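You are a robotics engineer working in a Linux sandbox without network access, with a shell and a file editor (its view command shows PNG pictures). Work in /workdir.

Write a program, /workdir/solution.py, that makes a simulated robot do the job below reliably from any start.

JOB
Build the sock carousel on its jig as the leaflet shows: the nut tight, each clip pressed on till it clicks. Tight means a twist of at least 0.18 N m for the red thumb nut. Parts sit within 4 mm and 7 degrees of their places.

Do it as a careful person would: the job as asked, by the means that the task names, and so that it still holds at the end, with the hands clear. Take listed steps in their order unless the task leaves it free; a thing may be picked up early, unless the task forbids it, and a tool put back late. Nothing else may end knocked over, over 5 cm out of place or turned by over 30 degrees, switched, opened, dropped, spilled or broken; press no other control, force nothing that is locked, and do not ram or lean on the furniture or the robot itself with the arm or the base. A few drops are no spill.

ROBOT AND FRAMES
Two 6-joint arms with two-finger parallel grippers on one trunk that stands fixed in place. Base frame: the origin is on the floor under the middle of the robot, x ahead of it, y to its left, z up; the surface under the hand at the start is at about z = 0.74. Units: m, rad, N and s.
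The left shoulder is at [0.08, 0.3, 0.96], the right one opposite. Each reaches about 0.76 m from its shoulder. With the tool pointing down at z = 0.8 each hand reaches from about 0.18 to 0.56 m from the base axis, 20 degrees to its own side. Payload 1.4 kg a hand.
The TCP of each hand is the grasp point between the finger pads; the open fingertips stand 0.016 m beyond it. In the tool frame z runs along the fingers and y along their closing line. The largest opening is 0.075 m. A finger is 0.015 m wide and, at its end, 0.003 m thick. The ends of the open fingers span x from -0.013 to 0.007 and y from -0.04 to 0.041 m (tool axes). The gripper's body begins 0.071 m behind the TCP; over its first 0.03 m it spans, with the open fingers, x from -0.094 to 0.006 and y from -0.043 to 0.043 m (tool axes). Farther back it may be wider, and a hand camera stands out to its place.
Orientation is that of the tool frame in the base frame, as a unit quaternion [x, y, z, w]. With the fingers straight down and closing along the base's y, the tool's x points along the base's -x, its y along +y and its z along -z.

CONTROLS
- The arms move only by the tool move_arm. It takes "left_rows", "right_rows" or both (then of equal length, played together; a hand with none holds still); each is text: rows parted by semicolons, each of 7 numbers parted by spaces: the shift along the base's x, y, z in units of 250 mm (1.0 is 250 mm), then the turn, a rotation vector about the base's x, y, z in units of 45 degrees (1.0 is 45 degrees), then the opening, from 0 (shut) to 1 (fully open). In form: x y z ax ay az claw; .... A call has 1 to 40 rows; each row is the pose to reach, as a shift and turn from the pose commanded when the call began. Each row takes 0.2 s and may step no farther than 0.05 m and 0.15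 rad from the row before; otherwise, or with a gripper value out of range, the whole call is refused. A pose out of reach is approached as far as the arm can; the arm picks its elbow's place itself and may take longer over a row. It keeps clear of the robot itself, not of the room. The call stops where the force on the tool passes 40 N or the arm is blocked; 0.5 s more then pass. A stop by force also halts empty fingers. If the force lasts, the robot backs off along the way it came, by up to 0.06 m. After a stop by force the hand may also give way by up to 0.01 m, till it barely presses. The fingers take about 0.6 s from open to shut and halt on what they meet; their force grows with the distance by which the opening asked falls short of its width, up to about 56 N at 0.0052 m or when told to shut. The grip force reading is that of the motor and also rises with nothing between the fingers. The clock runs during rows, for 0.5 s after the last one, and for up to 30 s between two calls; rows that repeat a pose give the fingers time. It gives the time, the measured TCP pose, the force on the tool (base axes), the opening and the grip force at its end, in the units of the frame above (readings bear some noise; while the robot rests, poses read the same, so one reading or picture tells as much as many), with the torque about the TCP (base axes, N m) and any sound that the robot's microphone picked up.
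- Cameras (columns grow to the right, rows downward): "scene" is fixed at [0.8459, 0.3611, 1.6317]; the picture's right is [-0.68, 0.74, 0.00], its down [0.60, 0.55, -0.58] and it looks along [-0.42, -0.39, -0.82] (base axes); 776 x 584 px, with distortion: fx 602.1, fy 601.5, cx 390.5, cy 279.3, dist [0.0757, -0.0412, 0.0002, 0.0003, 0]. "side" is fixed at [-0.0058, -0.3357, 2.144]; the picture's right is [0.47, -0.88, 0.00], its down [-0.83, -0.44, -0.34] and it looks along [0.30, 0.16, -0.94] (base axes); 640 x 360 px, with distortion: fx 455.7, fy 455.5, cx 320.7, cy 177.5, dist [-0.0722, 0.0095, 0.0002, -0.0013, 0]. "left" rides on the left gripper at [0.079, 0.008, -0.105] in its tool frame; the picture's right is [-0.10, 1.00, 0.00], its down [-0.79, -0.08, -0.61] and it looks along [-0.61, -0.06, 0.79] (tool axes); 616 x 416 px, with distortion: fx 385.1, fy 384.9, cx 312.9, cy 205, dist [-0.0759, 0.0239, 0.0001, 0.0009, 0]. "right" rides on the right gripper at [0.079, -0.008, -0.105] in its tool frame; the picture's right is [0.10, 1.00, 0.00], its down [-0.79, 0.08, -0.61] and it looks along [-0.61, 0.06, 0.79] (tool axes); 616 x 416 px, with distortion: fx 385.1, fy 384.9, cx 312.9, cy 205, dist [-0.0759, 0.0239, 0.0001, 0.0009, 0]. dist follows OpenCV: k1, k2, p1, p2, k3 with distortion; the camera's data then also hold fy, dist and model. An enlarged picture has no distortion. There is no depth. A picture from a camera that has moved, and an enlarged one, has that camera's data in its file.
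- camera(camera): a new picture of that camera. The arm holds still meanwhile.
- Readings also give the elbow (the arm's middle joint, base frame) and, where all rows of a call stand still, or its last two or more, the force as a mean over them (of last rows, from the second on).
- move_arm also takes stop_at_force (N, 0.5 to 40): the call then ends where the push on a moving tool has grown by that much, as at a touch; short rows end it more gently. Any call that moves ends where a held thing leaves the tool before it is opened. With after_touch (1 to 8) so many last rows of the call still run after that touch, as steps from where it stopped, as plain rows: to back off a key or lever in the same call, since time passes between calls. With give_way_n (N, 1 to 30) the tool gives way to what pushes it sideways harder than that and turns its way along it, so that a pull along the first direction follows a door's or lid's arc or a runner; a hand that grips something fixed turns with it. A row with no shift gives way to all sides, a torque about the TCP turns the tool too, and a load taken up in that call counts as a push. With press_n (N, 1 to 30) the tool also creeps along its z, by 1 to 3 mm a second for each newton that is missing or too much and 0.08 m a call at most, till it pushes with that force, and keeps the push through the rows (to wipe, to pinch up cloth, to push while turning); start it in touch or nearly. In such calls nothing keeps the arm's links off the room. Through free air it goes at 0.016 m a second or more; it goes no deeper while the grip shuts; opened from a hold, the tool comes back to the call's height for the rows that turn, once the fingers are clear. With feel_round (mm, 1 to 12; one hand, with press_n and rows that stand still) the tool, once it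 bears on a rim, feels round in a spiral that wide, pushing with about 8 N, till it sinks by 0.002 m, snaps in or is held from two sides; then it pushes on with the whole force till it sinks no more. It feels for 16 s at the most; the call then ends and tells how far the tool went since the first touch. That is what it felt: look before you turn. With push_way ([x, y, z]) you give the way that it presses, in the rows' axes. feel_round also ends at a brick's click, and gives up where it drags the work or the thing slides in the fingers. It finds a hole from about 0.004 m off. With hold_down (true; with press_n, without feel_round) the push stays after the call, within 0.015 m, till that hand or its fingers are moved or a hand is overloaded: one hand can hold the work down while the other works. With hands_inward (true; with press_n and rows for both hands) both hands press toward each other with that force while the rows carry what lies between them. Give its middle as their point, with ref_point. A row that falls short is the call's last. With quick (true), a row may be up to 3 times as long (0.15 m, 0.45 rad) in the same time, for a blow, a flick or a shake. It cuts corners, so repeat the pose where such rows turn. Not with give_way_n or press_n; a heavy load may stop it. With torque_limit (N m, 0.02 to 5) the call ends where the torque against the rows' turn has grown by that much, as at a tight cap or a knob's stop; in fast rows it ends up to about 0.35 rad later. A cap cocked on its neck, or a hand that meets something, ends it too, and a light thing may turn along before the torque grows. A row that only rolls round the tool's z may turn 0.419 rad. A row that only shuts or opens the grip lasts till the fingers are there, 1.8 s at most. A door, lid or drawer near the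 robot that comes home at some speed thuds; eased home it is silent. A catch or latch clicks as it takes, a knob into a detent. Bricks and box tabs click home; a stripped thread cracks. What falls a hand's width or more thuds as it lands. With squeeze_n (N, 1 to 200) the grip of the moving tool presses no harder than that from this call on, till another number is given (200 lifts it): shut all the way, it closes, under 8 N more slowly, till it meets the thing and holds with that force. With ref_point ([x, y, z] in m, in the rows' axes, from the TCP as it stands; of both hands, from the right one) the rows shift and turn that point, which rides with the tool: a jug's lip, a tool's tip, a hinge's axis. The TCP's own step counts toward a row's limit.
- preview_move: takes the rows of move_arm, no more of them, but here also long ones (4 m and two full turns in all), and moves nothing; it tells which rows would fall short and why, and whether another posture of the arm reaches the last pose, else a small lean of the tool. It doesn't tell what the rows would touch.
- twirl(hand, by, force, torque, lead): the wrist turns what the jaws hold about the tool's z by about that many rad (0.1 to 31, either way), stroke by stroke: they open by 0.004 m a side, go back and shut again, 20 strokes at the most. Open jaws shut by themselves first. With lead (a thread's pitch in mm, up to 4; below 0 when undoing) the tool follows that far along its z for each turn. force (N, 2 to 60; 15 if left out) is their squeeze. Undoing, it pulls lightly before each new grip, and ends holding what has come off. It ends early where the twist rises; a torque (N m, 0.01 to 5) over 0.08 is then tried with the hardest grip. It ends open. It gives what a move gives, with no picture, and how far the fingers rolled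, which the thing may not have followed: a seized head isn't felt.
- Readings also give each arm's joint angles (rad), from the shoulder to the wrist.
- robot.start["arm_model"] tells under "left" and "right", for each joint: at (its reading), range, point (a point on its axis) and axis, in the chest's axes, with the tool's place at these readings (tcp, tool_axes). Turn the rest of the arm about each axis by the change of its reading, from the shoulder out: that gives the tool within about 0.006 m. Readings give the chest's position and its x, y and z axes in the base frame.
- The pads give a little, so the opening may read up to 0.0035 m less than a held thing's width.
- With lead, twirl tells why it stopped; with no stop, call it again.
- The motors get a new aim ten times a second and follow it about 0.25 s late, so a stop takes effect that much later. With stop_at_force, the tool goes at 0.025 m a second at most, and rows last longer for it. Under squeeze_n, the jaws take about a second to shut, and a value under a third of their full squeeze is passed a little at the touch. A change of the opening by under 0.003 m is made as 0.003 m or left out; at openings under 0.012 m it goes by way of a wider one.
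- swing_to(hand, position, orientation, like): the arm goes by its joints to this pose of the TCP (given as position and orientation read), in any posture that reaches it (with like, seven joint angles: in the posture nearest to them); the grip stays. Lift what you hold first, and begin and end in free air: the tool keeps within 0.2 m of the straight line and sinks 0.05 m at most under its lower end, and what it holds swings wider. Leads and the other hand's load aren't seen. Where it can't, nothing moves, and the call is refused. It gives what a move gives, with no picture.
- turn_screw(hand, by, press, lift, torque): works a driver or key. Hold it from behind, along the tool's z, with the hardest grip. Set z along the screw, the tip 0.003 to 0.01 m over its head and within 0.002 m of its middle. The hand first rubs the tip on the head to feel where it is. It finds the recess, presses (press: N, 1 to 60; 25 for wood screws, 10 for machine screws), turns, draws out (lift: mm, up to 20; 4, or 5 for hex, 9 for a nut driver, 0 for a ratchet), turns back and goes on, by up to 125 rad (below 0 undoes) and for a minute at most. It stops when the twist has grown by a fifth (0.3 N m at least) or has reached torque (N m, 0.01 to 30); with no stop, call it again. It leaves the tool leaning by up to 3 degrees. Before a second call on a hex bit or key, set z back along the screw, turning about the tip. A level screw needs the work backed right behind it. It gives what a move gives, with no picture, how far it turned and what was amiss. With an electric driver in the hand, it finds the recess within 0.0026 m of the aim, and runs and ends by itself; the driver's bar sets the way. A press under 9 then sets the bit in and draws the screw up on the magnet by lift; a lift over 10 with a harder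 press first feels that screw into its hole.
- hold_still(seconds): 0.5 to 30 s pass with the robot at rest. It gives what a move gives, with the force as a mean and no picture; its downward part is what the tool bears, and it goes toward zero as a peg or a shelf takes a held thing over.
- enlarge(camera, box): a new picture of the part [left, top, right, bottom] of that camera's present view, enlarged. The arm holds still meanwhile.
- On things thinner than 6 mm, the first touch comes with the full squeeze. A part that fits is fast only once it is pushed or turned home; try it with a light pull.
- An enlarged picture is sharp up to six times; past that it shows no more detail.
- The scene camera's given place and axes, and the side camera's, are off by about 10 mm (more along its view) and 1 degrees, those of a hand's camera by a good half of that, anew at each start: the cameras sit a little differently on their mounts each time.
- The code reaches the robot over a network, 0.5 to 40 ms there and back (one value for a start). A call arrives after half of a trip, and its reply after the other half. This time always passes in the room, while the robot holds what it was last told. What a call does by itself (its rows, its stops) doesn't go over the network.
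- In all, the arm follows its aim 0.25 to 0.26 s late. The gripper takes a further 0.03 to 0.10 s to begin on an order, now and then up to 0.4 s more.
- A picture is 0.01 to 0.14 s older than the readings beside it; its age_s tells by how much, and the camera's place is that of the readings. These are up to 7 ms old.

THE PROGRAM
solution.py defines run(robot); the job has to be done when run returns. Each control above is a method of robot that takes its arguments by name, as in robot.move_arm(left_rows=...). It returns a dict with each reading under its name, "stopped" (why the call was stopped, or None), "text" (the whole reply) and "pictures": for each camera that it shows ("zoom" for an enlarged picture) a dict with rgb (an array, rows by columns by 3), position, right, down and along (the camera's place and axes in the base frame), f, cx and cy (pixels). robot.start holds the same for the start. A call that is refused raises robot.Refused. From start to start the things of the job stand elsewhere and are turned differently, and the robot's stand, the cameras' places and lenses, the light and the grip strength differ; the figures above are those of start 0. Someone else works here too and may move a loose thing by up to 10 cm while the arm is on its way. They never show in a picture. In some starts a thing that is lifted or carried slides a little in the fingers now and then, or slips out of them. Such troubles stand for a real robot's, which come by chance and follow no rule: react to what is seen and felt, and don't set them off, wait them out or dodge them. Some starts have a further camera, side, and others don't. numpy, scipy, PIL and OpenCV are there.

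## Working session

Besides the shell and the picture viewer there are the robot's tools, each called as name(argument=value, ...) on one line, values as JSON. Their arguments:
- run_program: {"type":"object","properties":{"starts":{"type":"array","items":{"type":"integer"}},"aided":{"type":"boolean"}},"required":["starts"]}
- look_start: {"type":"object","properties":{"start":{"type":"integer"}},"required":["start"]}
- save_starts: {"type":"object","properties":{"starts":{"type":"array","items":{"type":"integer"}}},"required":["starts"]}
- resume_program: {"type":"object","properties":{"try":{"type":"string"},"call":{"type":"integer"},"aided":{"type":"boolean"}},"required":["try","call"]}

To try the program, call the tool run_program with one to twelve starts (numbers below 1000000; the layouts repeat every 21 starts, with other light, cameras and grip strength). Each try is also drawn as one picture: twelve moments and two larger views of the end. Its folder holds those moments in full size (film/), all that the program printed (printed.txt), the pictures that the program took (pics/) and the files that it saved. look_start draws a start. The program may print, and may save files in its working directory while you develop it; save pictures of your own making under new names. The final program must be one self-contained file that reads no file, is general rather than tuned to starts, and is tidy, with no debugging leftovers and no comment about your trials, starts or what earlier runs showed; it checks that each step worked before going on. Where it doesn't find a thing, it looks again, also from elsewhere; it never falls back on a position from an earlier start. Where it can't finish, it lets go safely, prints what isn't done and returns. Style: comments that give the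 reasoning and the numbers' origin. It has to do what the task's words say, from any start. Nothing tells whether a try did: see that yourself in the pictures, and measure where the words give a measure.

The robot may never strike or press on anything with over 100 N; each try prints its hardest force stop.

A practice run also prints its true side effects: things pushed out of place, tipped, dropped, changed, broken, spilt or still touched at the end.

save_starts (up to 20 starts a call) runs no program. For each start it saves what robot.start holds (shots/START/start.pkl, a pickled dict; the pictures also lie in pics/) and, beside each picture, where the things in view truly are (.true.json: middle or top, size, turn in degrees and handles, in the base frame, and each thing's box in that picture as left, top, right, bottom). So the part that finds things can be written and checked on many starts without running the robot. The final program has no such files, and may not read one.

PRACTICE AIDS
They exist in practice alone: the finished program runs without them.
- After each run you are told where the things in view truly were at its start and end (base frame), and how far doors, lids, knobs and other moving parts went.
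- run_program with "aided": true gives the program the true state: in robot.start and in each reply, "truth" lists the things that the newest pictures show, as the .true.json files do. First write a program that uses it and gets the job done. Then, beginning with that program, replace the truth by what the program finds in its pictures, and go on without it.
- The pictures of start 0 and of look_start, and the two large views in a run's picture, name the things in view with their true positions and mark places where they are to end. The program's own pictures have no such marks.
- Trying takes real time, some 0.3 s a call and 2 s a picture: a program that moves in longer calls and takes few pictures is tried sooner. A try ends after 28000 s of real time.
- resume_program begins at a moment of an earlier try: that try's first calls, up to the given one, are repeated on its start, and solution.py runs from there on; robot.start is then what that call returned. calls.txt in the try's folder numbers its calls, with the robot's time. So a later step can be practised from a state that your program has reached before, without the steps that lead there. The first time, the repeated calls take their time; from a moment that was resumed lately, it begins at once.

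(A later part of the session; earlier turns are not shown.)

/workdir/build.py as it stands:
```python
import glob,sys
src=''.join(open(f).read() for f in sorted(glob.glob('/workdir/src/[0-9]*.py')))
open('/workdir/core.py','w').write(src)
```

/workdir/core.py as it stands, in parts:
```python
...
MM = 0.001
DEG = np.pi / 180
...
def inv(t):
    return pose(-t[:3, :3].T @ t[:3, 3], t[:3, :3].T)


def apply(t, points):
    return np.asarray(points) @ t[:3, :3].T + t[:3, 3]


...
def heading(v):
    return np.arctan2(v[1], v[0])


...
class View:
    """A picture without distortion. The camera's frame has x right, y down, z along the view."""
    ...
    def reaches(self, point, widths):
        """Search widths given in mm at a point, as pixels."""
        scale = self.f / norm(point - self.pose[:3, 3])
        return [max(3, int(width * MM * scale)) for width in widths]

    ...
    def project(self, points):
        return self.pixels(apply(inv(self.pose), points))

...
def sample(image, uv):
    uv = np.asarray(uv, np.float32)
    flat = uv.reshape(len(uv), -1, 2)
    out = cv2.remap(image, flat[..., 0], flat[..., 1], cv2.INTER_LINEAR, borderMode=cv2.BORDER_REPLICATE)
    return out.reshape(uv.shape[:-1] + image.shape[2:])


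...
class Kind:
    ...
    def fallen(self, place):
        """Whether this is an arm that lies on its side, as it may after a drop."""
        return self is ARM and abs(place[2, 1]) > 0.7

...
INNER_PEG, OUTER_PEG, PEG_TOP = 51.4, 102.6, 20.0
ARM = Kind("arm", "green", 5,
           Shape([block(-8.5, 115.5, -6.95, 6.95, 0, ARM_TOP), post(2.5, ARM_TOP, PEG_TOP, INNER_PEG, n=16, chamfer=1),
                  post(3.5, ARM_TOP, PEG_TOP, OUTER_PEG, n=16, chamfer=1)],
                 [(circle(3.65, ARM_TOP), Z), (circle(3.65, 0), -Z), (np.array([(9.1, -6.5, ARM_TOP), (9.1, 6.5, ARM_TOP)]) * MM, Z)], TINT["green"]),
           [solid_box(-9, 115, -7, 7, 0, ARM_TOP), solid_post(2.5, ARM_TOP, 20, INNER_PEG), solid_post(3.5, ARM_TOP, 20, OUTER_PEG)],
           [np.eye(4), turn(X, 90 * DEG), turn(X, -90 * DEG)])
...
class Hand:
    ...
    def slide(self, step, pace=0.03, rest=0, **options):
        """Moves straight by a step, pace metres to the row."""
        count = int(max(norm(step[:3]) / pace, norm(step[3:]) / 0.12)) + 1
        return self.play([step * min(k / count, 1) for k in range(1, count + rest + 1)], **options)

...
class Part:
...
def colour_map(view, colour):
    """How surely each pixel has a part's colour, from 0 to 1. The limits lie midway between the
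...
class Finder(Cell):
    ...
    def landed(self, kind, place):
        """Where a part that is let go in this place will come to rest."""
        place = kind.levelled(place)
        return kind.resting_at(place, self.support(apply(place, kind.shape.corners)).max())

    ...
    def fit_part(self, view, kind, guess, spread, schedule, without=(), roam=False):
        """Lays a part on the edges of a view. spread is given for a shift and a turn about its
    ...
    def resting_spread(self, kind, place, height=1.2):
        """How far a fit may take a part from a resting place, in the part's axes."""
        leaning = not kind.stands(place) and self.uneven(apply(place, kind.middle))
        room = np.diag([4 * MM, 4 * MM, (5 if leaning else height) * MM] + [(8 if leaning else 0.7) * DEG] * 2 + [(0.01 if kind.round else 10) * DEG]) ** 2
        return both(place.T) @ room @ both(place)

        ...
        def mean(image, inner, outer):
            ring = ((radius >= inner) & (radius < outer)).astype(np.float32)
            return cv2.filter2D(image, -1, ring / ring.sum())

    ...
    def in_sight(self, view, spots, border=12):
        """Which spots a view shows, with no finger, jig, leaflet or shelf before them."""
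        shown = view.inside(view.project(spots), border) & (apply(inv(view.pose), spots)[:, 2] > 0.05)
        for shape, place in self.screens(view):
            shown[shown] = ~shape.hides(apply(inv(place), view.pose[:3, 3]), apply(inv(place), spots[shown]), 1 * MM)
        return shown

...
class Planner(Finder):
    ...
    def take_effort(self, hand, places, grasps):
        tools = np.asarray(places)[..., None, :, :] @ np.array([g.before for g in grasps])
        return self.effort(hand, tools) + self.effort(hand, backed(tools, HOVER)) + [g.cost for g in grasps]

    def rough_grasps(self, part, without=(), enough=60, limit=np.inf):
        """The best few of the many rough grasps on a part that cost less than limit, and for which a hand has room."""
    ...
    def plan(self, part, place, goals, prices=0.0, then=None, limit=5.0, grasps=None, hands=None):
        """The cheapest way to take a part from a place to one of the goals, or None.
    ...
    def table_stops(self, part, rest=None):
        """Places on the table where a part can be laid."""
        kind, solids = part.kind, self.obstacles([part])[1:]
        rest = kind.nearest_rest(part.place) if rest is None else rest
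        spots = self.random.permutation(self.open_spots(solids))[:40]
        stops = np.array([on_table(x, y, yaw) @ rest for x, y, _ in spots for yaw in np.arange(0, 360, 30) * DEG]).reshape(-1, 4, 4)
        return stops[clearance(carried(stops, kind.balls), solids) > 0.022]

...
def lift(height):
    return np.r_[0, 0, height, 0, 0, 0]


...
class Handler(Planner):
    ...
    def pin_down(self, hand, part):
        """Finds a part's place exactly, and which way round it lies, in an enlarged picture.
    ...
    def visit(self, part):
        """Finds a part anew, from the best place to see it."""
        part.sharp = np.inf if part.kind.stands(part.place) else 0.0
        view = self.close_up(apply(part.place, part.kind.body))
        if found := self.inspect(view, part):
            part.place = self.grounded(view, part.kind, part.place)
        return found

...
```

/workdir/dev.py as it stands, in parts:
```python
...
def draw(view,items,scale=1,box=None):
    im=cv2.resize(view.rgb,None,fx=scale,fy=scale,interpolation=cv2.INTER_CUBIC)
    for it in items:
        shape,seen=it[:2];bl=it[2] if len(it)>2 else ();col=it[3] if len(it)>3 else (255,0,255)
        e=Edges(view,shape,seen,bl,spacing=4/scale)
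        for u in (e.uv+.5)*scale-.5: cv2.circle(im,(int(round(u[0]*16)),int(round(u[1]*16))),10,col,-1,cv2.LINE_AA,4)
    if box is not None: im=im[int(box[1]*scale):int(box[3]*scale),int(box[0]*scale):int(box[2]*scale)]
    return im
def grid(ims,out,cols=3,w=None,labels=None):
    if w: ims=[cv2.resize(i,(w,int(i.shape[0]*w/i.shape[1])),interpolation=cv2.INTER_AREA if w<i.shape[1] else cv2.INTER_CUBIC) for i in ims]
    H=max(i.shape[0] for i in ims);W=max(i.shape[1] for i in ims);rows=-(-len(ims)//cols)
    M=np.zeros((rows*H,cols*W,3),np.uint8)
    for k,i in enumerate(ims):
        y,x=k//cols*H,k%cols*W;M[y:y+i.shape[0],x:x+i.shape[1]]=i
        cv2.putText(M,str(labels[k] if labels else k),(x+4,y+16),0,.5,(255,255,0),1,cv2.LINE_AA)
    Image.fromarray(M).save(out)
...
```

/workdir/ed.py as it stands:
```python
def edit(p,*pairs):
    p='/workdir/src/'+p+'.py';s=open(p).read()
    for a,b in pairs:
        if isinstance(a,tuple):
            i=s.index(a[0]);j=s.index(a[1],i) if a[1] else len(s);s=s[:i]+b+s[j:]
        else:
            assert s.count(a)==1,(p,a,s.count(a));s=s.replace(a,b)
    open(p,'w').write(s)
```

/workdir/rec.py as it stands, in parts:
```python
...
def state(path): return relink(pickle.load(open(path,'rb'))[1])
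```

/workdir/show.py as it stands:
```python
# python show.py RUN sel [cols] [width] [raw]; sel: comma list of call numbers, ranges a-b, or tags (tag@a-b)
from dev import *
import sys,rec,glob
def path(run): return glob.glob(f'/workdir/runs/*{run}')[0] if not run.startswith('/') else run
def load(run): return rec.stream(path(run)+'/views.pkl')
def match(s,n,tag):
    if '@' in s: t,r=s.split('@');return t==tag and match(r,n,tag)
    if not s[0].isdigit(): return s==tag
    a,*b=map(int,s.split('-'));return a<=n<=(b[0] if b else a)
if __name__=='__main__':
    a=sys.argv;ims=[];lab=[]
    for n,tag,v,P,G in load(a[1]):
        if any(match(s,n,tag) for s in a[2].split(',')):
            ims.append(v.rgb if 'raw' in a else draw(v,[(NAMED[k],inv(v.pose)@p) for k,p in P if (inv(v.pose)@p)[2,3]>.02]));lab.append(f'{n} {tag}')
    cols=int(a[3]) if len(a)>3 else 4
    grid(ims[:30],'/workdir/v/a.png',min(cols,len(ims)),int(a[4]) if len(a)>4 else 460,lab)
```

View /workdir/v/a.png

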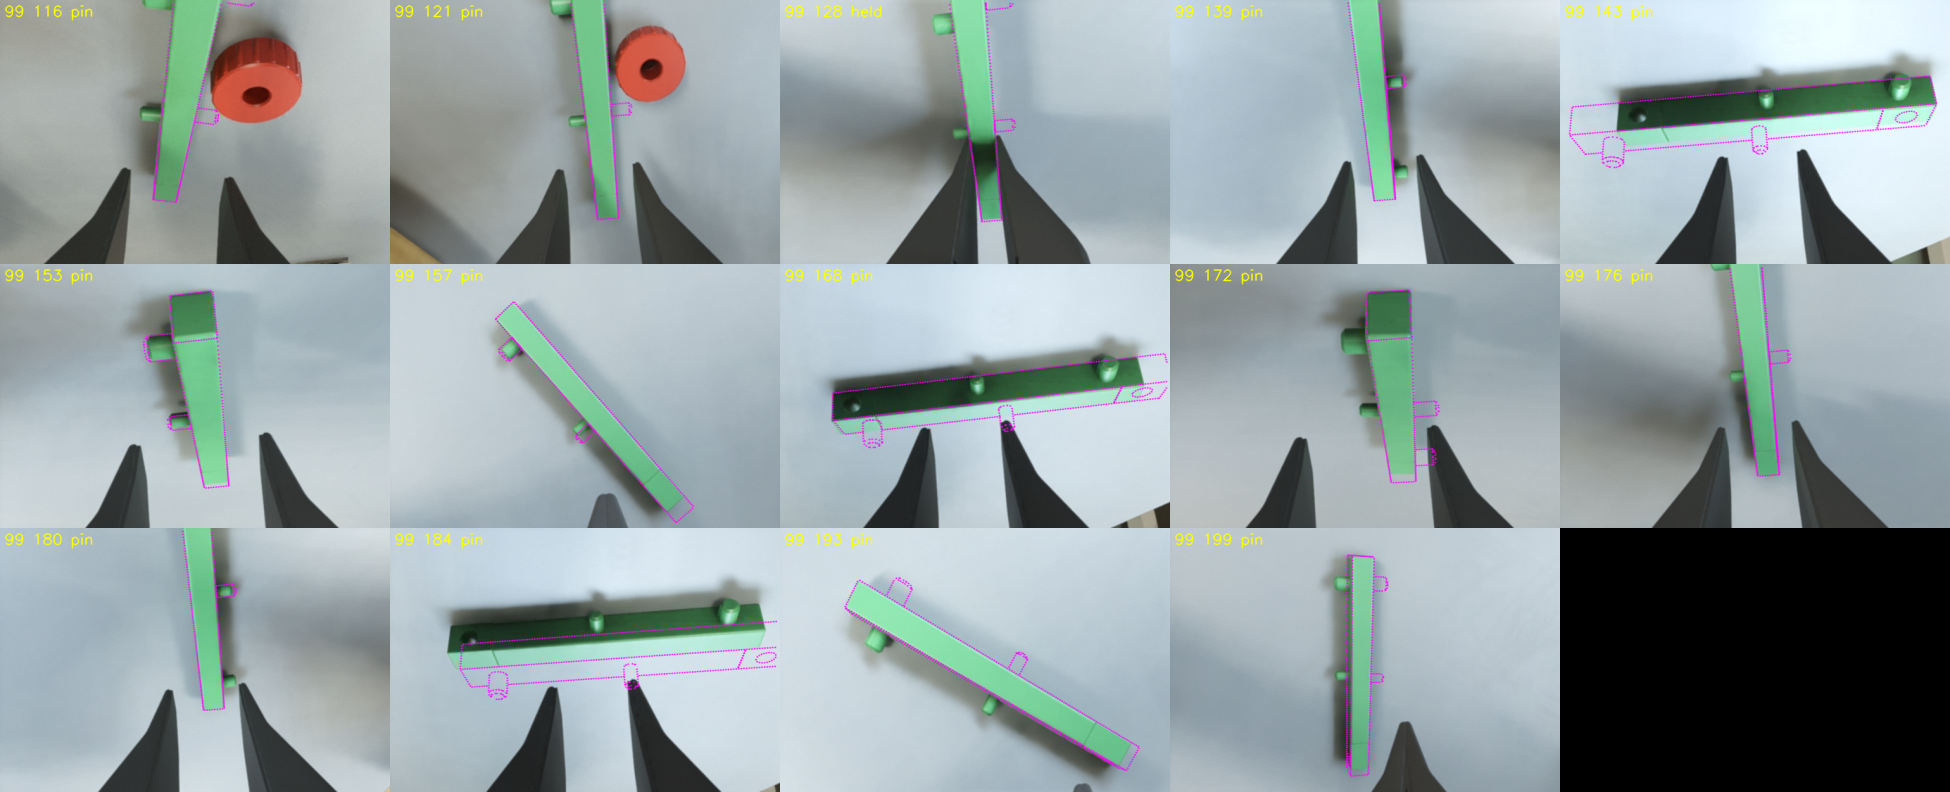

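```bash
cd /workdir && PYTHONPATH=. python - <<'E'
from ed import edit
edit('75_parts',
('''        if kind is ARM:
            # An arm's two ends differ''','''        if kind.fallen(place):
            # Its pegs then stand out against the table, though their edges are too short to count for much.
            points = [apply(place, np.array([(x, y, z) for y in (-1, 1) for z in (15, 18)]) * MM) for x in (INNER_PEG, OUTER_PEG)]
            colours = colour_map(view, kind.colour).astype(np.float32)
            return sum(0.3 * float(sample(colours, view.project(peg)[:, None]).mean()) - 0.2 for peg in points if self.in_sight(view, peg, 2).all())
        if kind is ARM:
            # An arm's two ends differ'''))
edit('80_plan',
('''        # A peg that lies level is taken at its very end, for the leaning fingertips to stay clear of the bar.
        pegs = [(PEG_TOP + 0.5, X, 0)] if''','''        # For a peg that lies level, the leaning fingertips go right into the corner between the bar and the table.
        pegs = [(18, X, 0)] if'''),
('''        return (self.plan(arm, arm.place, self.table_stops(arm, tipped), then=lambda _: 0.0, grasps=by_peg)
                or self.plan(arm, arm.place, self.table_stops(arm), then=lambda _: 0.0, limit=8.0, grasps=self.rough_grasps(arm)))
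''','''        stops = self.table_stops(arm)
        prices = np.min([self.take_effort(hand, stops, by_peg) for hand in self.hands.values()], axis=(0, 2))
        return (self.plan(arm, arm.place, self.table_stops(arm, tipped), then=lambda _: 0.0, grasps=by_peg)
                or self.plan(arm, arm.place, stops, prices, lambda _: 0.0, 8.0, self.rough_grasps(arm)))
'''))
edit('85_handle',
('''        fits = [self.fit_part(view, kind, guess, self.resting_spread(kind, guess, 2), view.reaches(part.middle, (2, 1.5, 1, 0.7)), [part], True)
                for guess in guesses]
''','''        else:
            # From the side, an arm's bevels make it look wider, and so nearer, than it is: there it is held to the table.
            guesses = [self.landed(kind, guess) if kind.fallen(guess) else guess for guess in guesses]
        fits = [self.fit_part(view, kind, guess, self.resting_spread(kind, guess, 0.1 if kind.fallen(guess) else 2),
                              view.reaches(part.middle, (2, 1.5, 1, 0.7)), [part], True) for guess in guesses]
'''),
('''        if from_above and not self.visit(part):''','''        # So is a fallen arm, which is all in glare or shadow from where its peg is taken.
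        from_above |= part.kind.fallen(part.place)
        if from_above and not self.visit(part):'''),
('''        if grasp.rough:
            # A light''','''        elif part.kind.fallen(part.place):
            # A peg lies so low that the fingertips have to touch the table.
            hand.slide(lift(-2.5 * MM))
        if grasp.rough:
            # A light'''))
E
python build.py && cat > t_side2.py <<'E'
from show import *
class H:
    def zoom(s,*a): return s.v
run=sys.argv[1];c=rec.state(path(run)+'/end.pkl');c.parts=[];ims=[];lab=[];out=[]
c.trace=lambda tag,v,P,*a: out.append(a[0])
for n,tag,v,P,G in load(run):
    if tag=='pin' and P[0][0]=='arm' and (len(sys.argv)<3 or True):
        v.tones=View(dict(rgb=v.rgb,position=[0,0,0],right=X,down=Y,along=Z,f=1,cx=1,cy=1)).tones
        h=H();h.v=v;p=Part(ARM,P[0][1]);ok=c.pin_down(h,p)
        if run.startswith('048'): print(n,ok,out[-1],(p.middle*1000).round(1),p.place[2,:3].round(1),round(heading(p.place[:3,0])/DEG))
        elif ARM.fallen(p.place): print('FALSE',run,n,out[-1])
        ims.append(draw(v,[(ARM.shape,inv(v.pose)@p.place)]));lab.append(n)
if run.startswith('048'): grid(ims[:30],'v/a.png',6,320,lab)
E
export OMP_NUM_THREADS=1; (for s in 70 71 72 74 75 76 79 80 83 94; do python t_side2.py 044_start$s; done > o1.txt 2>&1 &) ; python t_side2.py 048_start499; for s in 99 106; do python t_side2.py 044_start$s; done; sleep 20; cat o1.txt
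```

```text
116 True [45. 23. 80. 53. 13. 27.] [443.7  76.2 747. ] [ 0. -1. -0.] 156
121 True [14. -8. 49. 25. 26. 36.] [447.   78.8 747. ] [-0. -1. -0.] 156
139 True [64. 59. 32.  9. 27. 36.] [380.2 382.7 747. ] [-0.  1.  0.] -61
143 True [21. 20. 47. 34. 48. 50.] [376.9 390.4 746.9] [ 0.  1. -0.] 123
153 True [45. 36. 21. 19.  1.  2.] [375.1 391.3 746.9] [-0. -1. -0.] 120
157 True [53. 23. 18. 19. -6. -4.] [377.2 387.  747. ] [-0. -1. -0.] 120
168 True [31. 31. 48. 34. 46. 50.] [378.8 393.7 746.9] [0. 1. 0.] 124
172 True [36. 13. 11. 11. 39. 53.] [376.8 394.  746.9] [-0. -1.  0.] 121
176 True [43. 25. 75. 49. 23. 32.] [378.2 393.5 747. ] [-0. -1.  0.] 121
180 True [73. 77. 46. 20.  5. 16.] [381.8 387.6 747. ] [ 0. -1.  0.] 120
184 True [-4.  0. 43. 38. 44. 47.] [381.1 393.3 746.9] [0. 1. 0.] 124
193 True [26. 27. 84. 53. 29. 27.] [380.5 388.4 747. ] [ 0. -1. -0.] 121
199 True [28. 28. 85. 40. 32. 29.] [379.1 389.9 747. ] [-0. -1.  0.] 120
220 True [23. 69. 15. 14. 31. 31.] [530.8 320.2 747. ] [-0. -1. -0.] 90
227 True [46. 24. 80. 16. 26. 27.] [529.6 319.2 746.9] [-0. -1. -0.] 89
233 True [52. 41. 33. 12. 27. 36.] [530.3 313.4 747. ] [-0.  1.  0.] -91
245 True [46. 60. 14. 14. 11. 17.] [529.  322.5 746.9] [-0. -1.  0.] 89
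249 True [35. 34. 44. 42. 53. 54.] [530.6 324.3 746.9] [-0.  1. -0.] 88
253 True [60. 35. 14. 15. 40. 66.] [529.2 321.  747. ] [-0. -1.  0.] 90
257 True [20. -0. 45. 25.  4. 12.] [529.5 323.4 747. ] [ 0. -1.  0.] 89
261 True [32. 36. 85. 49. 31. 30.] [528.4 319.3 747. ] [-0. -1. -0.] 89
283 True [ 3.  2. 24. 24. 35. 62.] [270.  395.6 747. ] [-0. -1. -0.] -119
289 True [46. 77. 19. 18. 12. 12.] [270.3 396.4 747. ] [-0. -1.  0.] -119
295 True [27. 27. 83. 26. 30. 30.] [270.8 394.8 747. ] [-0. -1. -0.] -119
```

View /workdir/v/a.png

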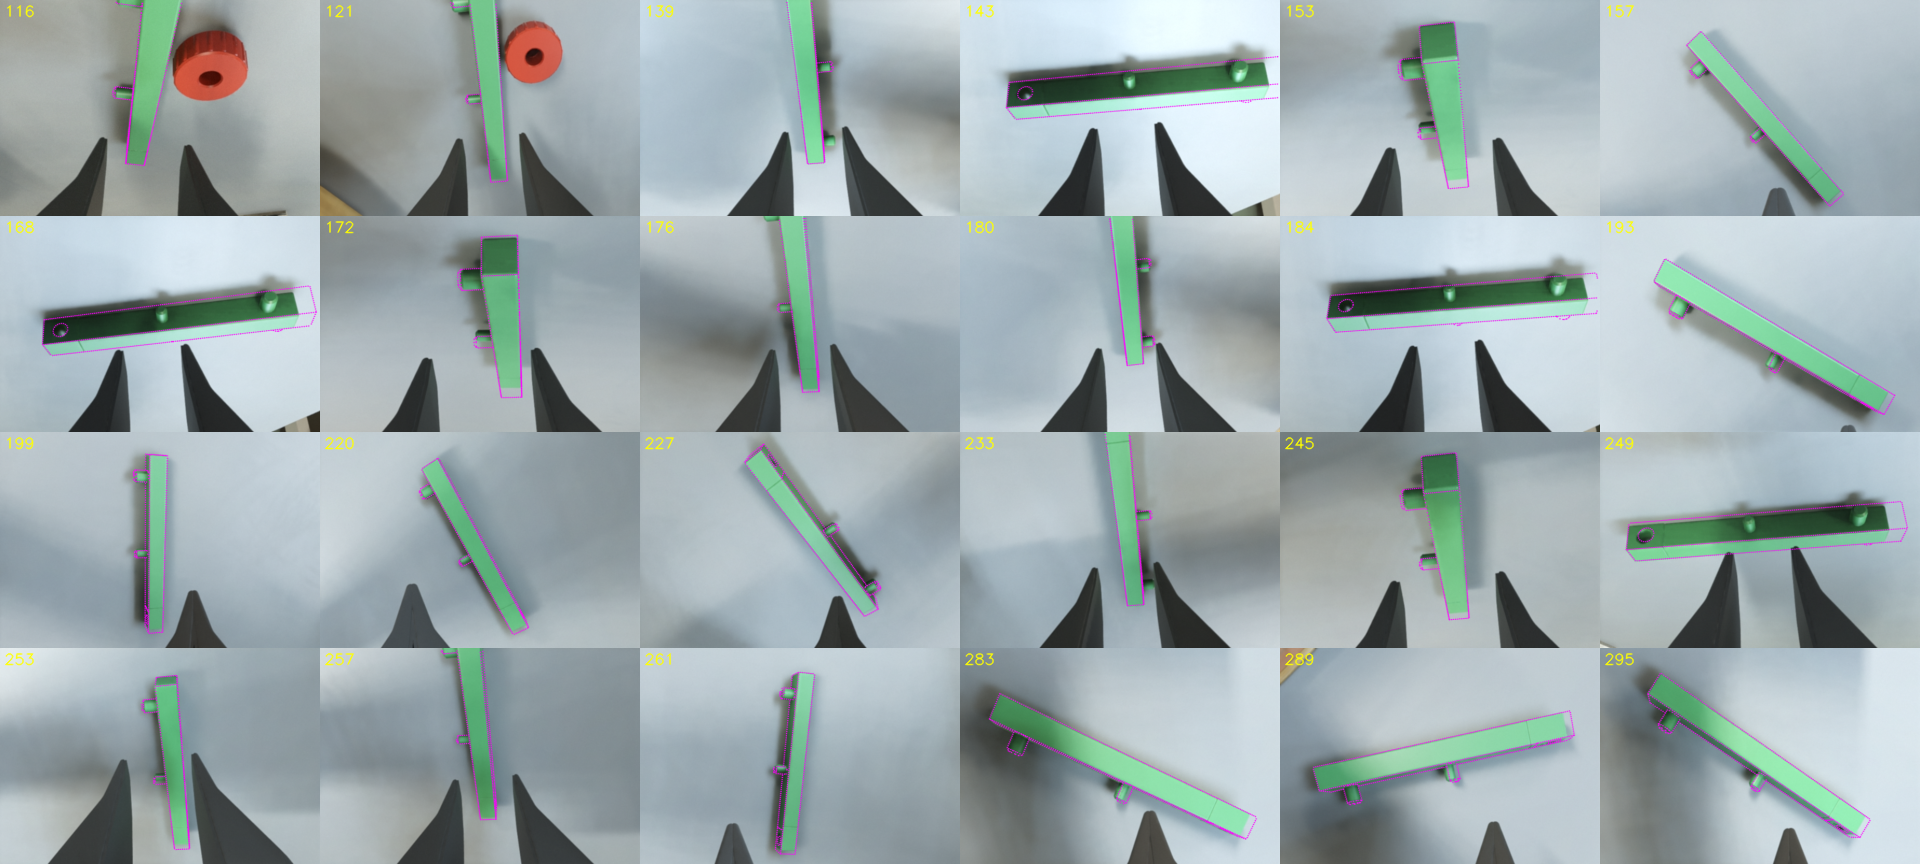

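```bash
cd /workdir && ls && cat solution.py | head -60 && ls runs | tail -30
```

```text
G.pkl
__pycache__
a1.py
a10.py
a11.py
a12.py
a13.py
a14.py
a15.py
a16.py
a17.py
a2.py
a3.py
a4.py
a5.py
a6.py
a7.py
a8.py
a9.py
ak.py
alltruth.pkl
arms.pkl
ba1.pkl
ba1.py
ba2.py
ba3.py
blue.pkl
build.py
cal0.pkl
cal1.py
cal2.py
cal8.pkl
core.py
cs.py
d1.py
d2.py
d3.py
d4.py
det.py
dev.py
disc.pkl
e1.py
e2.py
e3.py
e4.py
e5.py
e6.py
e7.py
ed.py
ends.py
feas.py
final.py
fing.pkl
fing.py
fing2.py
full.py
gs.py
h1.py
h10.py
h2.py
h3.py
h4.py
h5.py
h6.py
h7.py
h8.py
h9.py
hard.py
held.pkl
kin0.py
kin1.pkl
kin1.py
kin2.py
kin3.py
layout.pkl
mk.py
montage.py
ms.py
nut.pkl
nut2.pkl
nv.py
o1.txt
o2.txt
off.py
off2.py
p1.py
parts.pkl
pics
pm.py
pz.pkl
pz.py
q1.py
q2.py
q3.py
q4.py
q5.py
q6.py
q7.py
q8.py
q9.py
rec.py
ref1.py
ref2.py
rel.py
runs
s1.txt
s2.pkl
s2.txt
s2old.pkl
sc.py
scenes.pkl
shots
show.py
sim.py
sol_039.py
sol_045.py
sol_046.py
solution.py
src
src_bak_033
src_bak_038
src_bak_041
src_bak_046
src_bak_ctx3
src_bak_ctx4
start0
stats.py
surv.py
t.py
t1.py
t2.py
t_side.py
t_side2.py
tg.py
tight.pkl
top0.py
tru.py
ts.pkl
ts.py
ts2.py
tt.sh
tv.py
v
xl.py
import sys,os
os.environ['OMP_NUM_THREADS']='1'
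sys.path.insert(0,'/workdir')
from dev import *
def act(c):
    c.survey()
    c.parts=[p for p in c.parts if not (p.kind is ARM and c.on_jig(p.middle))]
    for s in c.slots():
        m=apply(s,ARM.middle)
        if norm(m[:2]-[.441,-.222])>.03:
            p=Part(ARM,s);p.fitted=True;p.sharp=np.inf;c.parts.append(p)
    c.prepared=True
    print([(p.kind.name,(p.middle*1000).round()) for p in c.parts if p.kind is ARM])
    for k in range(3):
        c.trace('step',None,'arm')
        if len(c.fitted(ARM))==5: break
        print(c.venture(c.fit_arm))
def run(robot):
    for k in ('scene','side','left','right'):
        try: robot.start['pictures'][k]=robot.camera(camera=k)['pictures'][k]
        except robot.Refused: pass
    dev_run(robot,action=act)
044_start80
044_start83
044_start94
044_start99
045_start210
045_start211
045_start225
045_start228
045_start233
045_start236
045_start240
045_start243
045_start248
045_start251
045_start254
045_start259
046_start318
046_start340
046_start363
046_start386
046_start409
046_start431
046_start454
046_start476
046_start499
046_start523
046_start526
046_start561
047_start499
048_start499
```

```bash
cd /workdir && cat dev.py && sed -n 100,130p runs/048_start499/calls.txt; ls runs/048_start499 | head -50
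```

```text
from core import *
import pickle
from PIL import Image
np.set_printoptions(precision=3,suppress=True,linewidth=170)
def draw(view,items,scale=1,box=None):
    im=cv2.resize(view.rgb,None,fx=scale,fy=scale,interpolation=cv2.INTER_CUBIC)
    for it in items:
        shape,seen=it[:2];bl=it[2] if len(it)>2 else ();col=it[3] if len(it)>3 else (255,0,255)
        e=Edges(view,shape,seen,bl,spacing=4/scale)
        for u in (e.uv+.5)*scale-.5: cv2.circle(im,(int(round(u[0]*16)),int(round(u[1]*16))),10,col,-1,cv2.LINE_AA,4)
    if box is not None: im=im[int(box[1]*scale):int(box[3]*scale),int(box[0]*scale):int(box[2]*scale)]
    return im
def grid(ims,out,cols=3,w=None,labels=None):
    if w: ims=[cv2.resize(i,(w,int(i.shape[0]*w/i.shape[1])),interpolation=cv2.INTER_AREA if w<i.shape[1] else cv2.INTER_CUBIC) for i in ims]
    H=max(i.shape[0] for i in ims);W=max(i.shape[1] for i in ims);rows=-(-len(ims)//cols)
    M=np.zeros((rows*H,cols*W,3),np.uint8)
    for k,i in enumerate(ims):
        y,x=k//cols*H,k%cols*W;M[y:y+i.shape[0],x:x+i.shape[1]]=i
        cv2.putText(M,str(labels[k] if labels else k),(x+4,y+16),0,.5,(255,255,0),1,cv2.LINE_AA)
    Image.fromarray(M).save(out)
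def loadpic(path):
    import json
    d=json.load(open(path+'.json'));d['rgb']=np.array(Image.open(path+'.png').convert('RGB'));return d
def tcp(r,h): return pose(r[h+'_position'],Rotation.from_quat(r[h+'_orientation']).as_matrix())
def ba(items,make,G,free,iters=4,reach=4,prior=(.004,.004,.01,.06,.06,.06),gsig=2.):
    """items: list of dict(views=[(view,Tcam_from_group,blockers)],S=pose); make(g)->list of shapes' (pieces,marks)"""
    G=dict(G)
    for it in range(iters):
        defs=make(G);shapes=[Shape(*d) for d in defs]
        def corners(g): return [np.vstack(list(d[0])+[m[0] for m in d[1]]) for d in make(g)]
        c0=corners(G);dc=[[(b-a)/1e-3 for a,b in zip(c0,corners({**G,k:G[k]+1e-3}))] for k in free]
        H=np.eye(len(free))/gsig**2;b=np.zeros(len(free));back=[];sc=[]
        for item in items:
            S=item['S'];A=[];B=[];r=[];w=[]
            for v,T,bl in item['views']:
                for si,sh in enumerate(shapes):
                    e=Edges(v,sh,T@S,bl,3.)
                    if len(e)<8: continue
                    e.search(reach+1);miss,ww=e.match(T@S,max(.8,reach/3));o=e.offsets(T@S)
                    A.append(np.array([e.offsets(T@nudge(S,s))-o for s in np.eye(6)*1e-6]).T*1e6)
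                    p0=e.points;cols=[]
                    for d in dc:
                        dd=d[si][sh.edges[e.edge]];e.points=p0+1e-2*(dd[:,0]*(1-e.share[:,None])+dd[:,1]*e.share[:,None]);cols.append((e.offsets(T@S)-o)*100)
                    B.append(np.array(cols).T);r.append(miss);w.append(ww)
            A,B,r,w=np.vstack(A),np.vstack(B),np.concatenate(r),np.concatenate(w);item['score']=w.mean();sc.append(w.mean())
            Hi=np.linalg.inv(A.T@(A*w[:,None])+np.diag(np.array(item.get('prior',prior))**-2.));AB=A.T@(B*w[:,None]);ar=A.T@(r*w)
            H+=B.T@(B*w[:,None])-AB.T@Hi@AB;b+=B.T@(r*w)-AB.T@Hi@ar;back.append((Hi,AB,ar))
        d=np.linalg.solve(H,b)
        for k,x in zip(free,d): G[k]+=x
        for item,(Hi,AB,ar) in zip(items,back): item['S']=nudge(item['S'],Hi@(ar-AB@d))
    print('score',np.round(np.mean(sc),3),{k:round(float(v),2) for k,v in G.items()})
    return G
def full(v):
    r,g,b=np.log(cv2.GaussianBlur(v.rgb.astype(np.float32),(0,0),0.8)+12).transpose(2,0,1)
    v.tones=np.dstack([(r+g+b)/3,1.2*(r-g),0.9*(r+g)/2-0.9*b]);v.known_slopes={};return v
NAMED={'hub':HUB,'rim':RIM,'leaflet':LEAFLET,'board':BOARD,**{k.name:k.shape for k in KINDS}}
class Tracer:
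    """dev: logs to trace.txt, streams views to views.pkl, saves the state at each step"""
    def __init__(s): s.f=open('trace.txt','w');s.v=open('views.pkl','wb');s.last=None;s.troubles=[]
    def line(s,*a): print(*[np.round(x,1) if isinstance(x,np.ndarray) else round(x,3) if isinstance(x,float) else x for x in a],file=s.f,flush=True)
    def __call__(s,cell,tag,view,*a):
        import rec,time
        n=cell.robot.n;cell.robot.note=s.line
        if view is not None:
            things,a=a[0],a[1:]
            pickle.dump((n,tag,rec.slim(view),[(next(k for k,x in NAMED.items() if x is sh),p) for sh,p in things],{h.name:(h.grip,h.held and h.held.kind.name) for h in cell.hands.values()}),s.v);s.v.flush()
        if tag=='step': rec.save(cell,f'state{n}.pkl');a+=('sim',round(cell.robot.time),'wall',round(time.time()-cell.robot.t0),'cpu',round(time.process_time()))
        if tag=='TROUBLE' and isinstance(a[1],ValueError): import traceback;s.line(''.join(traceback.format_exception(a[1])));a=('VALUEERROR '+a[0],)
        if tag=='TROUBLE': a=a[:1];s.troubles.append(f'{n} {a[0]}');rec.save(cell,f'trouble{n}.pkl')
        s.line(n,tag,*a)
def dev_run(robot,state=None,action=None):
    import rec,traceback,time
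    cv2.setNumThreads(1);tr=Tracer();Cell.trace=lambda s,*a:tr(s,*a)
    c=rec.load(state,robot) if state else Builder(rec.Rec(robot));c.robot.note=tr.line
    try:
        action(c) if action else c.build()
    except Exception as e:
        tr.line(traceback.format_exc());print('CRASH',repr(e))
    if not action:
        try: c.leave()
        except Exception as e: tr.line(traceback.format_exc())
    rec.save(c,'end.pkl')
    print([len(c.fitted(k)) for k in KINDS],c.robot.n,'calls, wall',round(time.time()-c.robot.t0),'cpu',round(time.process_time()),tr.troubles[:8])
100 197.9 s move_arm
101 203.8 s move_arm
102 206.0 s move_arm
103 207.1 s move_arm
104 207.1 s enlarge
105 208.6 s move_arm
106 209.6 s move_arm
107 210.5 s move_arm
108 211.7 s move_arm
109 212.9 s move_arm
110 215.5 s move_arm
111 215.5 s camera
112 218.4 s move_arm
113 222.9 s move_arm
114 222.9 s camera
115 223.2 s enlarge
116 224.3 s move_arm
117 225.8 s move_arm
118 226.5 s move_arm
119 227.4 s move_arm
120 228.6 s move_arm
121 233.7 s move_arm
122 234.8 s move_arm
123 235.7 s move_arm
124 235.8 s enlarge
125 237.3 s move_arm
126 238.2 s move_arm
127 239.5 s move_arm
128 240.5 s move_arm
129 241.8 s move_arm
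130 242.8 s move_arm
calls.txt
end.pkl
film
film.png
log.pkl
pics
printed.txt
solution.py
state112.pkl
state165.pkl
state229.pkl
trace.txt
trouble165.pkl
trouble229.pkl
trouble297.pkl
views.pkl
```

```bash
cd /workdir && python build.py && cat runs/048_start499/trace.txt | awk '$1>85' | head -120
```

```text
112 fixed [ 413.4 -150.6  820. ] [ -20.2 -287.6]
112 seen [0, 0, 0, 0, 0]
112 seen [4, 1, 1, 0, 0]
112 seen [5, 1, 1, 2, 2]
112 seen [5, 1, 1, 2, 3]
112 seen [5, 1, 1, 2, 5]
112 seen [5, 1, 1, 3, 5]
112 seen [5, 1, 1, 3, 5]
112 seen [5, 1, 1, 5, 5]
112 seen [5, 1, 1, 5, 5]
112 seen [5, 1, 1, 5, 5]
112 seen [5, 1, 1, 5, 5]
112 seen [5, 1, 1, 5, 5]
112 seen [5, 1, 1, 5, 5]
112 seen [5, 1, 1, 5, 5]
112 seen [5, 1, 1, 5, 5]
112 step arm sim 537 wall 194 cpu 19
112 plan arm True 1.136 right [-30.   0.   0.] [61.4  0.  18. ] 0.03 [446.7  80.8 749.9] [ 420.2 -170.5  820. ]
115 seen [1, 1, 1, 4, 5]
116 pin [27. 24. 66. 71. 72. 76.] 0.85 1.0 [443.7  85.7 748.1] 1.033
116 plan arm False 0.137 left [-6.  0.  0.] [37.5 10.6  5.5] 0.027 [443.7  85.7 748.2] [398.1 348.7 746.9]
120 seen [1, 1, 1, 4, 5]
121 pin [82. 79. 74. 67. 19. 30.] 0.817 1.0 [443.8  89.9 753.5] 1.041
125 take [-0.9 -0.3  0.4  0.   0.3 -0.3] 0.011 52.9 [ 0.3 -1.1  0.9]
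128 held 0.62 [0.4 0.2 1.2 0.  0.7 0.4] 10.8 0.0
131 set [-0.2  0.1  4.7  0.2 -0.  -0.1] 8.235 [ 1.  -1.1  6.5]
135 plan arm False 0.108 left [0. 0. 0.] [66.5 10.   5.5] 0.027 [380.  400.  746.9] [286.5 410.  746.9]
138 seen [1, 1, 1, 4, 5]
139 pin [73. 76. 74. 78. 41. 32.] 0.7 1.0 [381.  381.1 751.9] 0.82
139 plan arm False 0.932 left [-30.   0.   0.] [51.4 11.1 25.1] 0.021 [381.  381.1 751.9] [406.5 320.  742.4]
142 seen [1, 1, 1, 4, 5]
143 pin [ 8.  8.  8.  9. 19.  4.] 1.0 0.846 [369.4 374.4 760. ] 1.888
143 plan arm True 0.611 left [-36.   0.   0.] [16.5  0.  17.7] 0.03 [369.4 374.4 760. ] [ 420.2 -170.5  820. ]
146 seen [0, 1, 1, 4, 5]
149 seen [1, 1, 1, 4, 5]
149 plan arm True 0.605 left [-36.   0.   0.] [16.5  0.  17.7] 0.03 [378.5 391.4 749.7] [ 420.2 -170.5  820. ]
152 seen [1, 1, 1, 4, 5]
153 pin [18. 20. 53. 54. 48. 47.] 1.0 1.0 [375.  391.3 745.3] 0.893
153 plan arm False 0.926 left [-30.   0.   0.] [ 51.4 -11.1  25.1] 0.021 [375.  391.3 747.9] [366.5 400.  742.4]
156 seen [1, 1, 1, 4, 5]
157 pin [51. 46.  7.  6. 42. 42.] 1.0 0.982 [378.4 385.2 759.6] 0.63
163 take [ 3.2  1.8  0.6 -0.1 -0.6  0.3] 0.0 0.1 [-0.1 -0.3  0. ]
165 TROUBLE the fingers didn't close on the arm
165 step arm sim 620 wall 285 cpu 29
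165 plan arm False 1.917 left [-30.   0.   0.] [ 51.4 -11.1  25.1] 0.021 [378.4 385.  748.6] [246.5 320.  742.4]
167 seen [1, 1, 1, 4, 5]
168 pin [31. 33. 43. 42. 25. 28.] 1.0 0.933 [373.2 393.  753. ] 1.278
168 plan arm True 0.607 left [-36.   0.   0.] [16.5  0.  17.7] 0.03 [373.2 393.  753. ] [ 420.2 -170.5  820. ]
171 seen [1, 1, 1, 4, 5]
172 pin [ 9. 11. 35. 40. 43. 35.] 1.0 1.0 [385.  396.9 745.1] 0.458
172 plan arm False 0.108 left [0. 0. 0.] [ 66.5 -10.    5.5] 0.027 [385.  396.9 747.5] [326.5 390.  746.9]
175 seen [1, 1, 1, 4, 5]
176 pin [77. 79. 33. 24. 67. 73.] 0.733 1.0 [380.7 408.8 757.2] -0.221
176 plan arm False 0.108 left [0. 0. 0.] [66.5 10.   5.5] 0.027 [380.7 408.8 757.2] [326.5 290.  746.9]
179 seen [1, 1, 1, 4, 5]
180 pin [63. 76. 74. 80. 32.  1.] 0.617 1.0 [383.7 383.7 754.4] 0.822
180 plan arm False 1.897 left [-30.   0.   0.] [51.4 11.1 25.1] 0.021 [383.7 383.7 754.4] [326.5 280.  742.4]
183 seen [2, 1, 1, 4, 5]
184 pin [22. 20. 25. 24. 21.  9.] 1.0 0.537 [379.1 398.3 757.2] 0.824
184 plan arm True 0.605 left [-36.   0.   0.] [16.5  0.  17.7] 0.03 [371.  380.7 750.8] [ 420.2 -170.5  820. ]
187 seen [0, 1, 1, 4, 5]
190 seen [1, 1, 1, 4, 5]
190 plan arm True 0.605 left [-36.   0.   0.] [16.5  0.  17.7] 0.03 [380.3 396.6 749.9] [ 420.2 -170.5  820. ]
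192 seen [1, 1, 1, 4, 5]
193 pin [27. 29. 63. 64. 64. 65.] 1.0 0.994 [387.9 393.  747.6] 0.571
195 plan arm False 0.108 left [0. 0. 0.] [65.5 10.   5.5] 0.027 [387.9 393.  747.6] [530.  266.5 746.9]
198 seen [1, 1, 1, 4, 5]
199 pin [70. 70. 66. 67. 32. 32.] 1.0 0.997 [386.1 394.1 749.9] -0.199
206 take [-1.5  0.2 -1.9 -0.3  0.2  0. ] 0.011 53.0 [-1.7 -1.6  0.4]
209 held 0.51 [-0.2  0.9  1.8  0.4  1.6 -0.5] 11.0 0.0
212 set [-1.6 -1.3  1.7  0.   0.4 -0.1] 5.184 [-0.3 -0.7  1.8]
216 plan arm False 0.108 left [0. 0. 0.] [66.5 10.   5.5] 0.027 [540.  320.  746.9] [246.5 170.  746.9]
219 seen [1, 1, 1, 4, 5]
220 pin [54. 54. 48. 56. 35. 34.] 1.0 0.983 [531.9 319.4 759.3] -0.137
223 plan arm False 0.897 left [-30.   0.   0.] [51.4 11.1 25.1] 0.021 [530.8 317.5 748.6] [366.5 360.  742.4]
226 seen [1, 1, 1, 4, 5]
227 pin [57. 59. 62. 65. 27. 29.] 1.0 0.998 [538.  319.4 748.5] 0.135
229 TROUBLE no arm could be fetched
229 step arm sim 703 wall 385 cpu 42
229 plan arm False 0.108 left [0. 0. 0.] [66.5 10.   5.5] 0.027 [538.4 319.9 747.2] [286.5 250.  746.9]
232 seen [1, 1, 1, 4, 5]
233 pin [69. 73. 73. 75. 41. 28.] 0.8 1.0 [530.  310.5 753.6] 1.05
233 plan arm False 1.411 left [-48.   0.   0.] [51.4  9.5 27.6] 0.021 [530.  310.5 753.6] [366.5 200.  742.4]
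236 seen [0, 1, 1, 4, 5]
239 seen [0, 1, 1, 4, 5]
241 seen [1, 1, 1, 4, 5]
241 plan arm True 1.503 left [-36.   0.   0.] [16.5  0.  17.7] 0.03 [531.3 320.3 750.1] [ 420.2 -170.5  820. ]
244 seen [1, 1, 1, 4, 5]
245 pin [20. 21. 57. 57. 55. 54.] 1.0 1.0 [528.9 321.2 746.4] 0.807
245 plan arm False 1.897 left [-30.   0.   0.] [51.4 11.1 25.1] 0.021 [528.9 321.2 748. ] [326.5 280.  742.4]
248 seen [1, 1, 1, 4, 5]
249 pin [29. 31. 42. 44. 35. 34.] 1.0 0.952 [526.5 325.2 752.4] 0.619
249 plan arm False 0.0 left [0. 0. 0.] [22.5  0.  17. ] 0.03 [526.5 325.2 752.4] [333.7 106.8 740. ]
252 seen [1, 1, 1, 4, 5]
253 pin [ 0.  1. 53. 52. 58. 52.] 1.0 0.983 [538.3 322.8 752. ] 1.363
253 plan arm False 0.133 left [0. 0. 0.] [ 66.5 -10.    5.5] 0.027 [538.3 322.8 752. ] [366.5 310.  746.9]
256 seen [1, 1, 1, 4, 5]
257 pin [69. 73. 31. 12. 38. 69.] 0.75 1.0 [539.2 332.5 754.2] -0.446
257 plan arm False 0.147 left [0. 0. 4.] [65.5 10.   5.5] 0.028 [539.2 332.5 754.2] [295.4 441.3 746.9]
260 seen [1, 1, 1, 4, 5]
261 pin [35. 34. 72. 71. 63. 65.] 1.0 1.0 [536.5 322.3 749.3] -0.151
268 take [-2.6 -0.2 -3.7  0.1 -0.   0. ] 0.011 51.1 [ 0.   0.1 -0.4]
272 held 0.63 [-1.6  0.2 -1.6  0.2 -0.3  0.1] 11.0 0.0
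275 set [ 0.4  0.4  1.   0.  -0.2  0.2] 4.506 [-2.  -1.4  5.7]
279 plan arm False 0.108 left [0. 0. 0.] [65.5 10.   5.5] 0.027 [260.  400.  746.9] [330.   66.5 746.9]
282 seen [1, 1, 1, 4, 5]
283 pin [53. 54. 53. 53. 27. 26.] 1.0 0.967 [263.6 400.7 754.2] 1.232
285 plan arm False 0.108 left [0. 0. 0.] [ 66.5 -10.    5.5] 0.027 [263.3 401.4 749.3] [246.5 350.  746.9]
288 seen [1, 1, 1, 4, 5]
289 pin [62. 61. 25. 25. 63. 58.] 1.0 0.969 [272.  398.6 754.4] 1.181
291 plan arm False 0.682 left [30.  0.  0.] [51.4 10.2 25.9] 0.021 [271.3 398.6 749. ] [380.   66.5 742.4]
294 seen [1, 1, 1, 4, 5]
295 pin [62. 61. 65. 66. 38. 39.] 1.0 0.984 [263.6 399.  749.1] -1.423
297 TROUBLE no arm could be fetched
```

resume_program(try="046_start499", call=221)

```text
start 499: the program ran to its end; ended at 659 s after 200 calls; force stops 0; side effects: none; picture: runs/049_start499/film.png
truly, at the start (base frame, m): carousel arm middle [0.278, 0.015, 0.75], turned 168.0 degrees; carousel arm middle [0.531, 0.092, 0.75], turned 171.0 degrees; carousel arm middle [0.318, 0.299, 0.75], turned -87.0 degrees; carousel arm middle [0.318, 0.168, 0.75], turned -171.0 degrees; carousel arm middle [0.471, 0.298, 0.75], turned -116.0 degrees; clamp disc middle [0.278, 0.085, 0.746], turned -98.0 degrees; red thumb nut middle [0.435, 0.072, 0.748], turned -90.0 degrees; yellow sock clip middle [0.327, -0.419, 0.758], turned 125.0 degrees; yellow sock clip middle [0.533, -0.304, 0.746], turned -90.0 degrees; yellow sock clip middle [0.275, -0.311, 0.746], turned 28.0 degrees; yellow sock clip middle [0.304, -0.244, 0.746], turned -66.0 degrees; yellow sock clip middle [0.602, -0.204, 0.746], turned -26.0 degrees; blue sock clip middle [0.582, -0.522, 0.748], turned 146.0 degrees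; blue sock clip middle [0.446, -0.448, 0.76], turned -174.0 degrees; blue sock clip middle [0.289, -0.565, 0.748], turned -35.0 degrees; blue sock clip middle [0.601, -0.454, 0.748], turned -152.0 degrees
truly, at the end (base frame, m): carousel arm middle [0.487, -0.154, 0.83], turned -3.0 degrees; carousel arm middle [0.351, -0.193, 0.83], turned -148.0 degrees; carousel arm middle [0.439, -0.082, 0.83], turned 68.0 degrees; carousel arm middle [0.433, -0.222, 0.83], turned -75.0 degrees; carousel arm middle [0.355, -0.106, 0.83], turned 141.0 degrees; clamp disc middle [0.278, 0.085, 0.746], turned -98.0 degrees; red thumb nut middle [0.439, 0.111, 0.748], turned -89.0 degrees; yellow sock clip middle [0.327, -0.419, 0.758], turned 125.0 degrees; yellow sock clip middle [0.533, -0.304, 0.746], turned -90.0 degrees; yellow sock clip middle [0.275, -0.311, 0.746], turned 28.0 degrees; yellow sock clip middle [0.304, -0.244, 0.746], turned -66.0 degrees; yellow sock clip middle [0.602, -0.204, 0.746], turned -26.0 degrees; blue sock clip middle [0.582, -0.522, 0.748], turned 146.0 degrees; blue sock clip middle [0.446, -0.448, 0.76], turned -174.0 degrees; blue sock clip middle [0.289, -0.565, 0.748], turned -35.0 degrees; blue sock clip middle [0.601, -0.454, 0.748], turned -152.0 degrees
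[('arm', array([450.,  83., 749.])), ('arm', array([ 488., -153.,  830.])), ('arm', array([439., -81., 830.])), ('arm', array([ 355., -105.,  830.])), ('arm', array([ 352., -193.,  830.]))]
None
[5, 0, 0, 0, 0] 196 calls, wall 406 cpu 27 []
```

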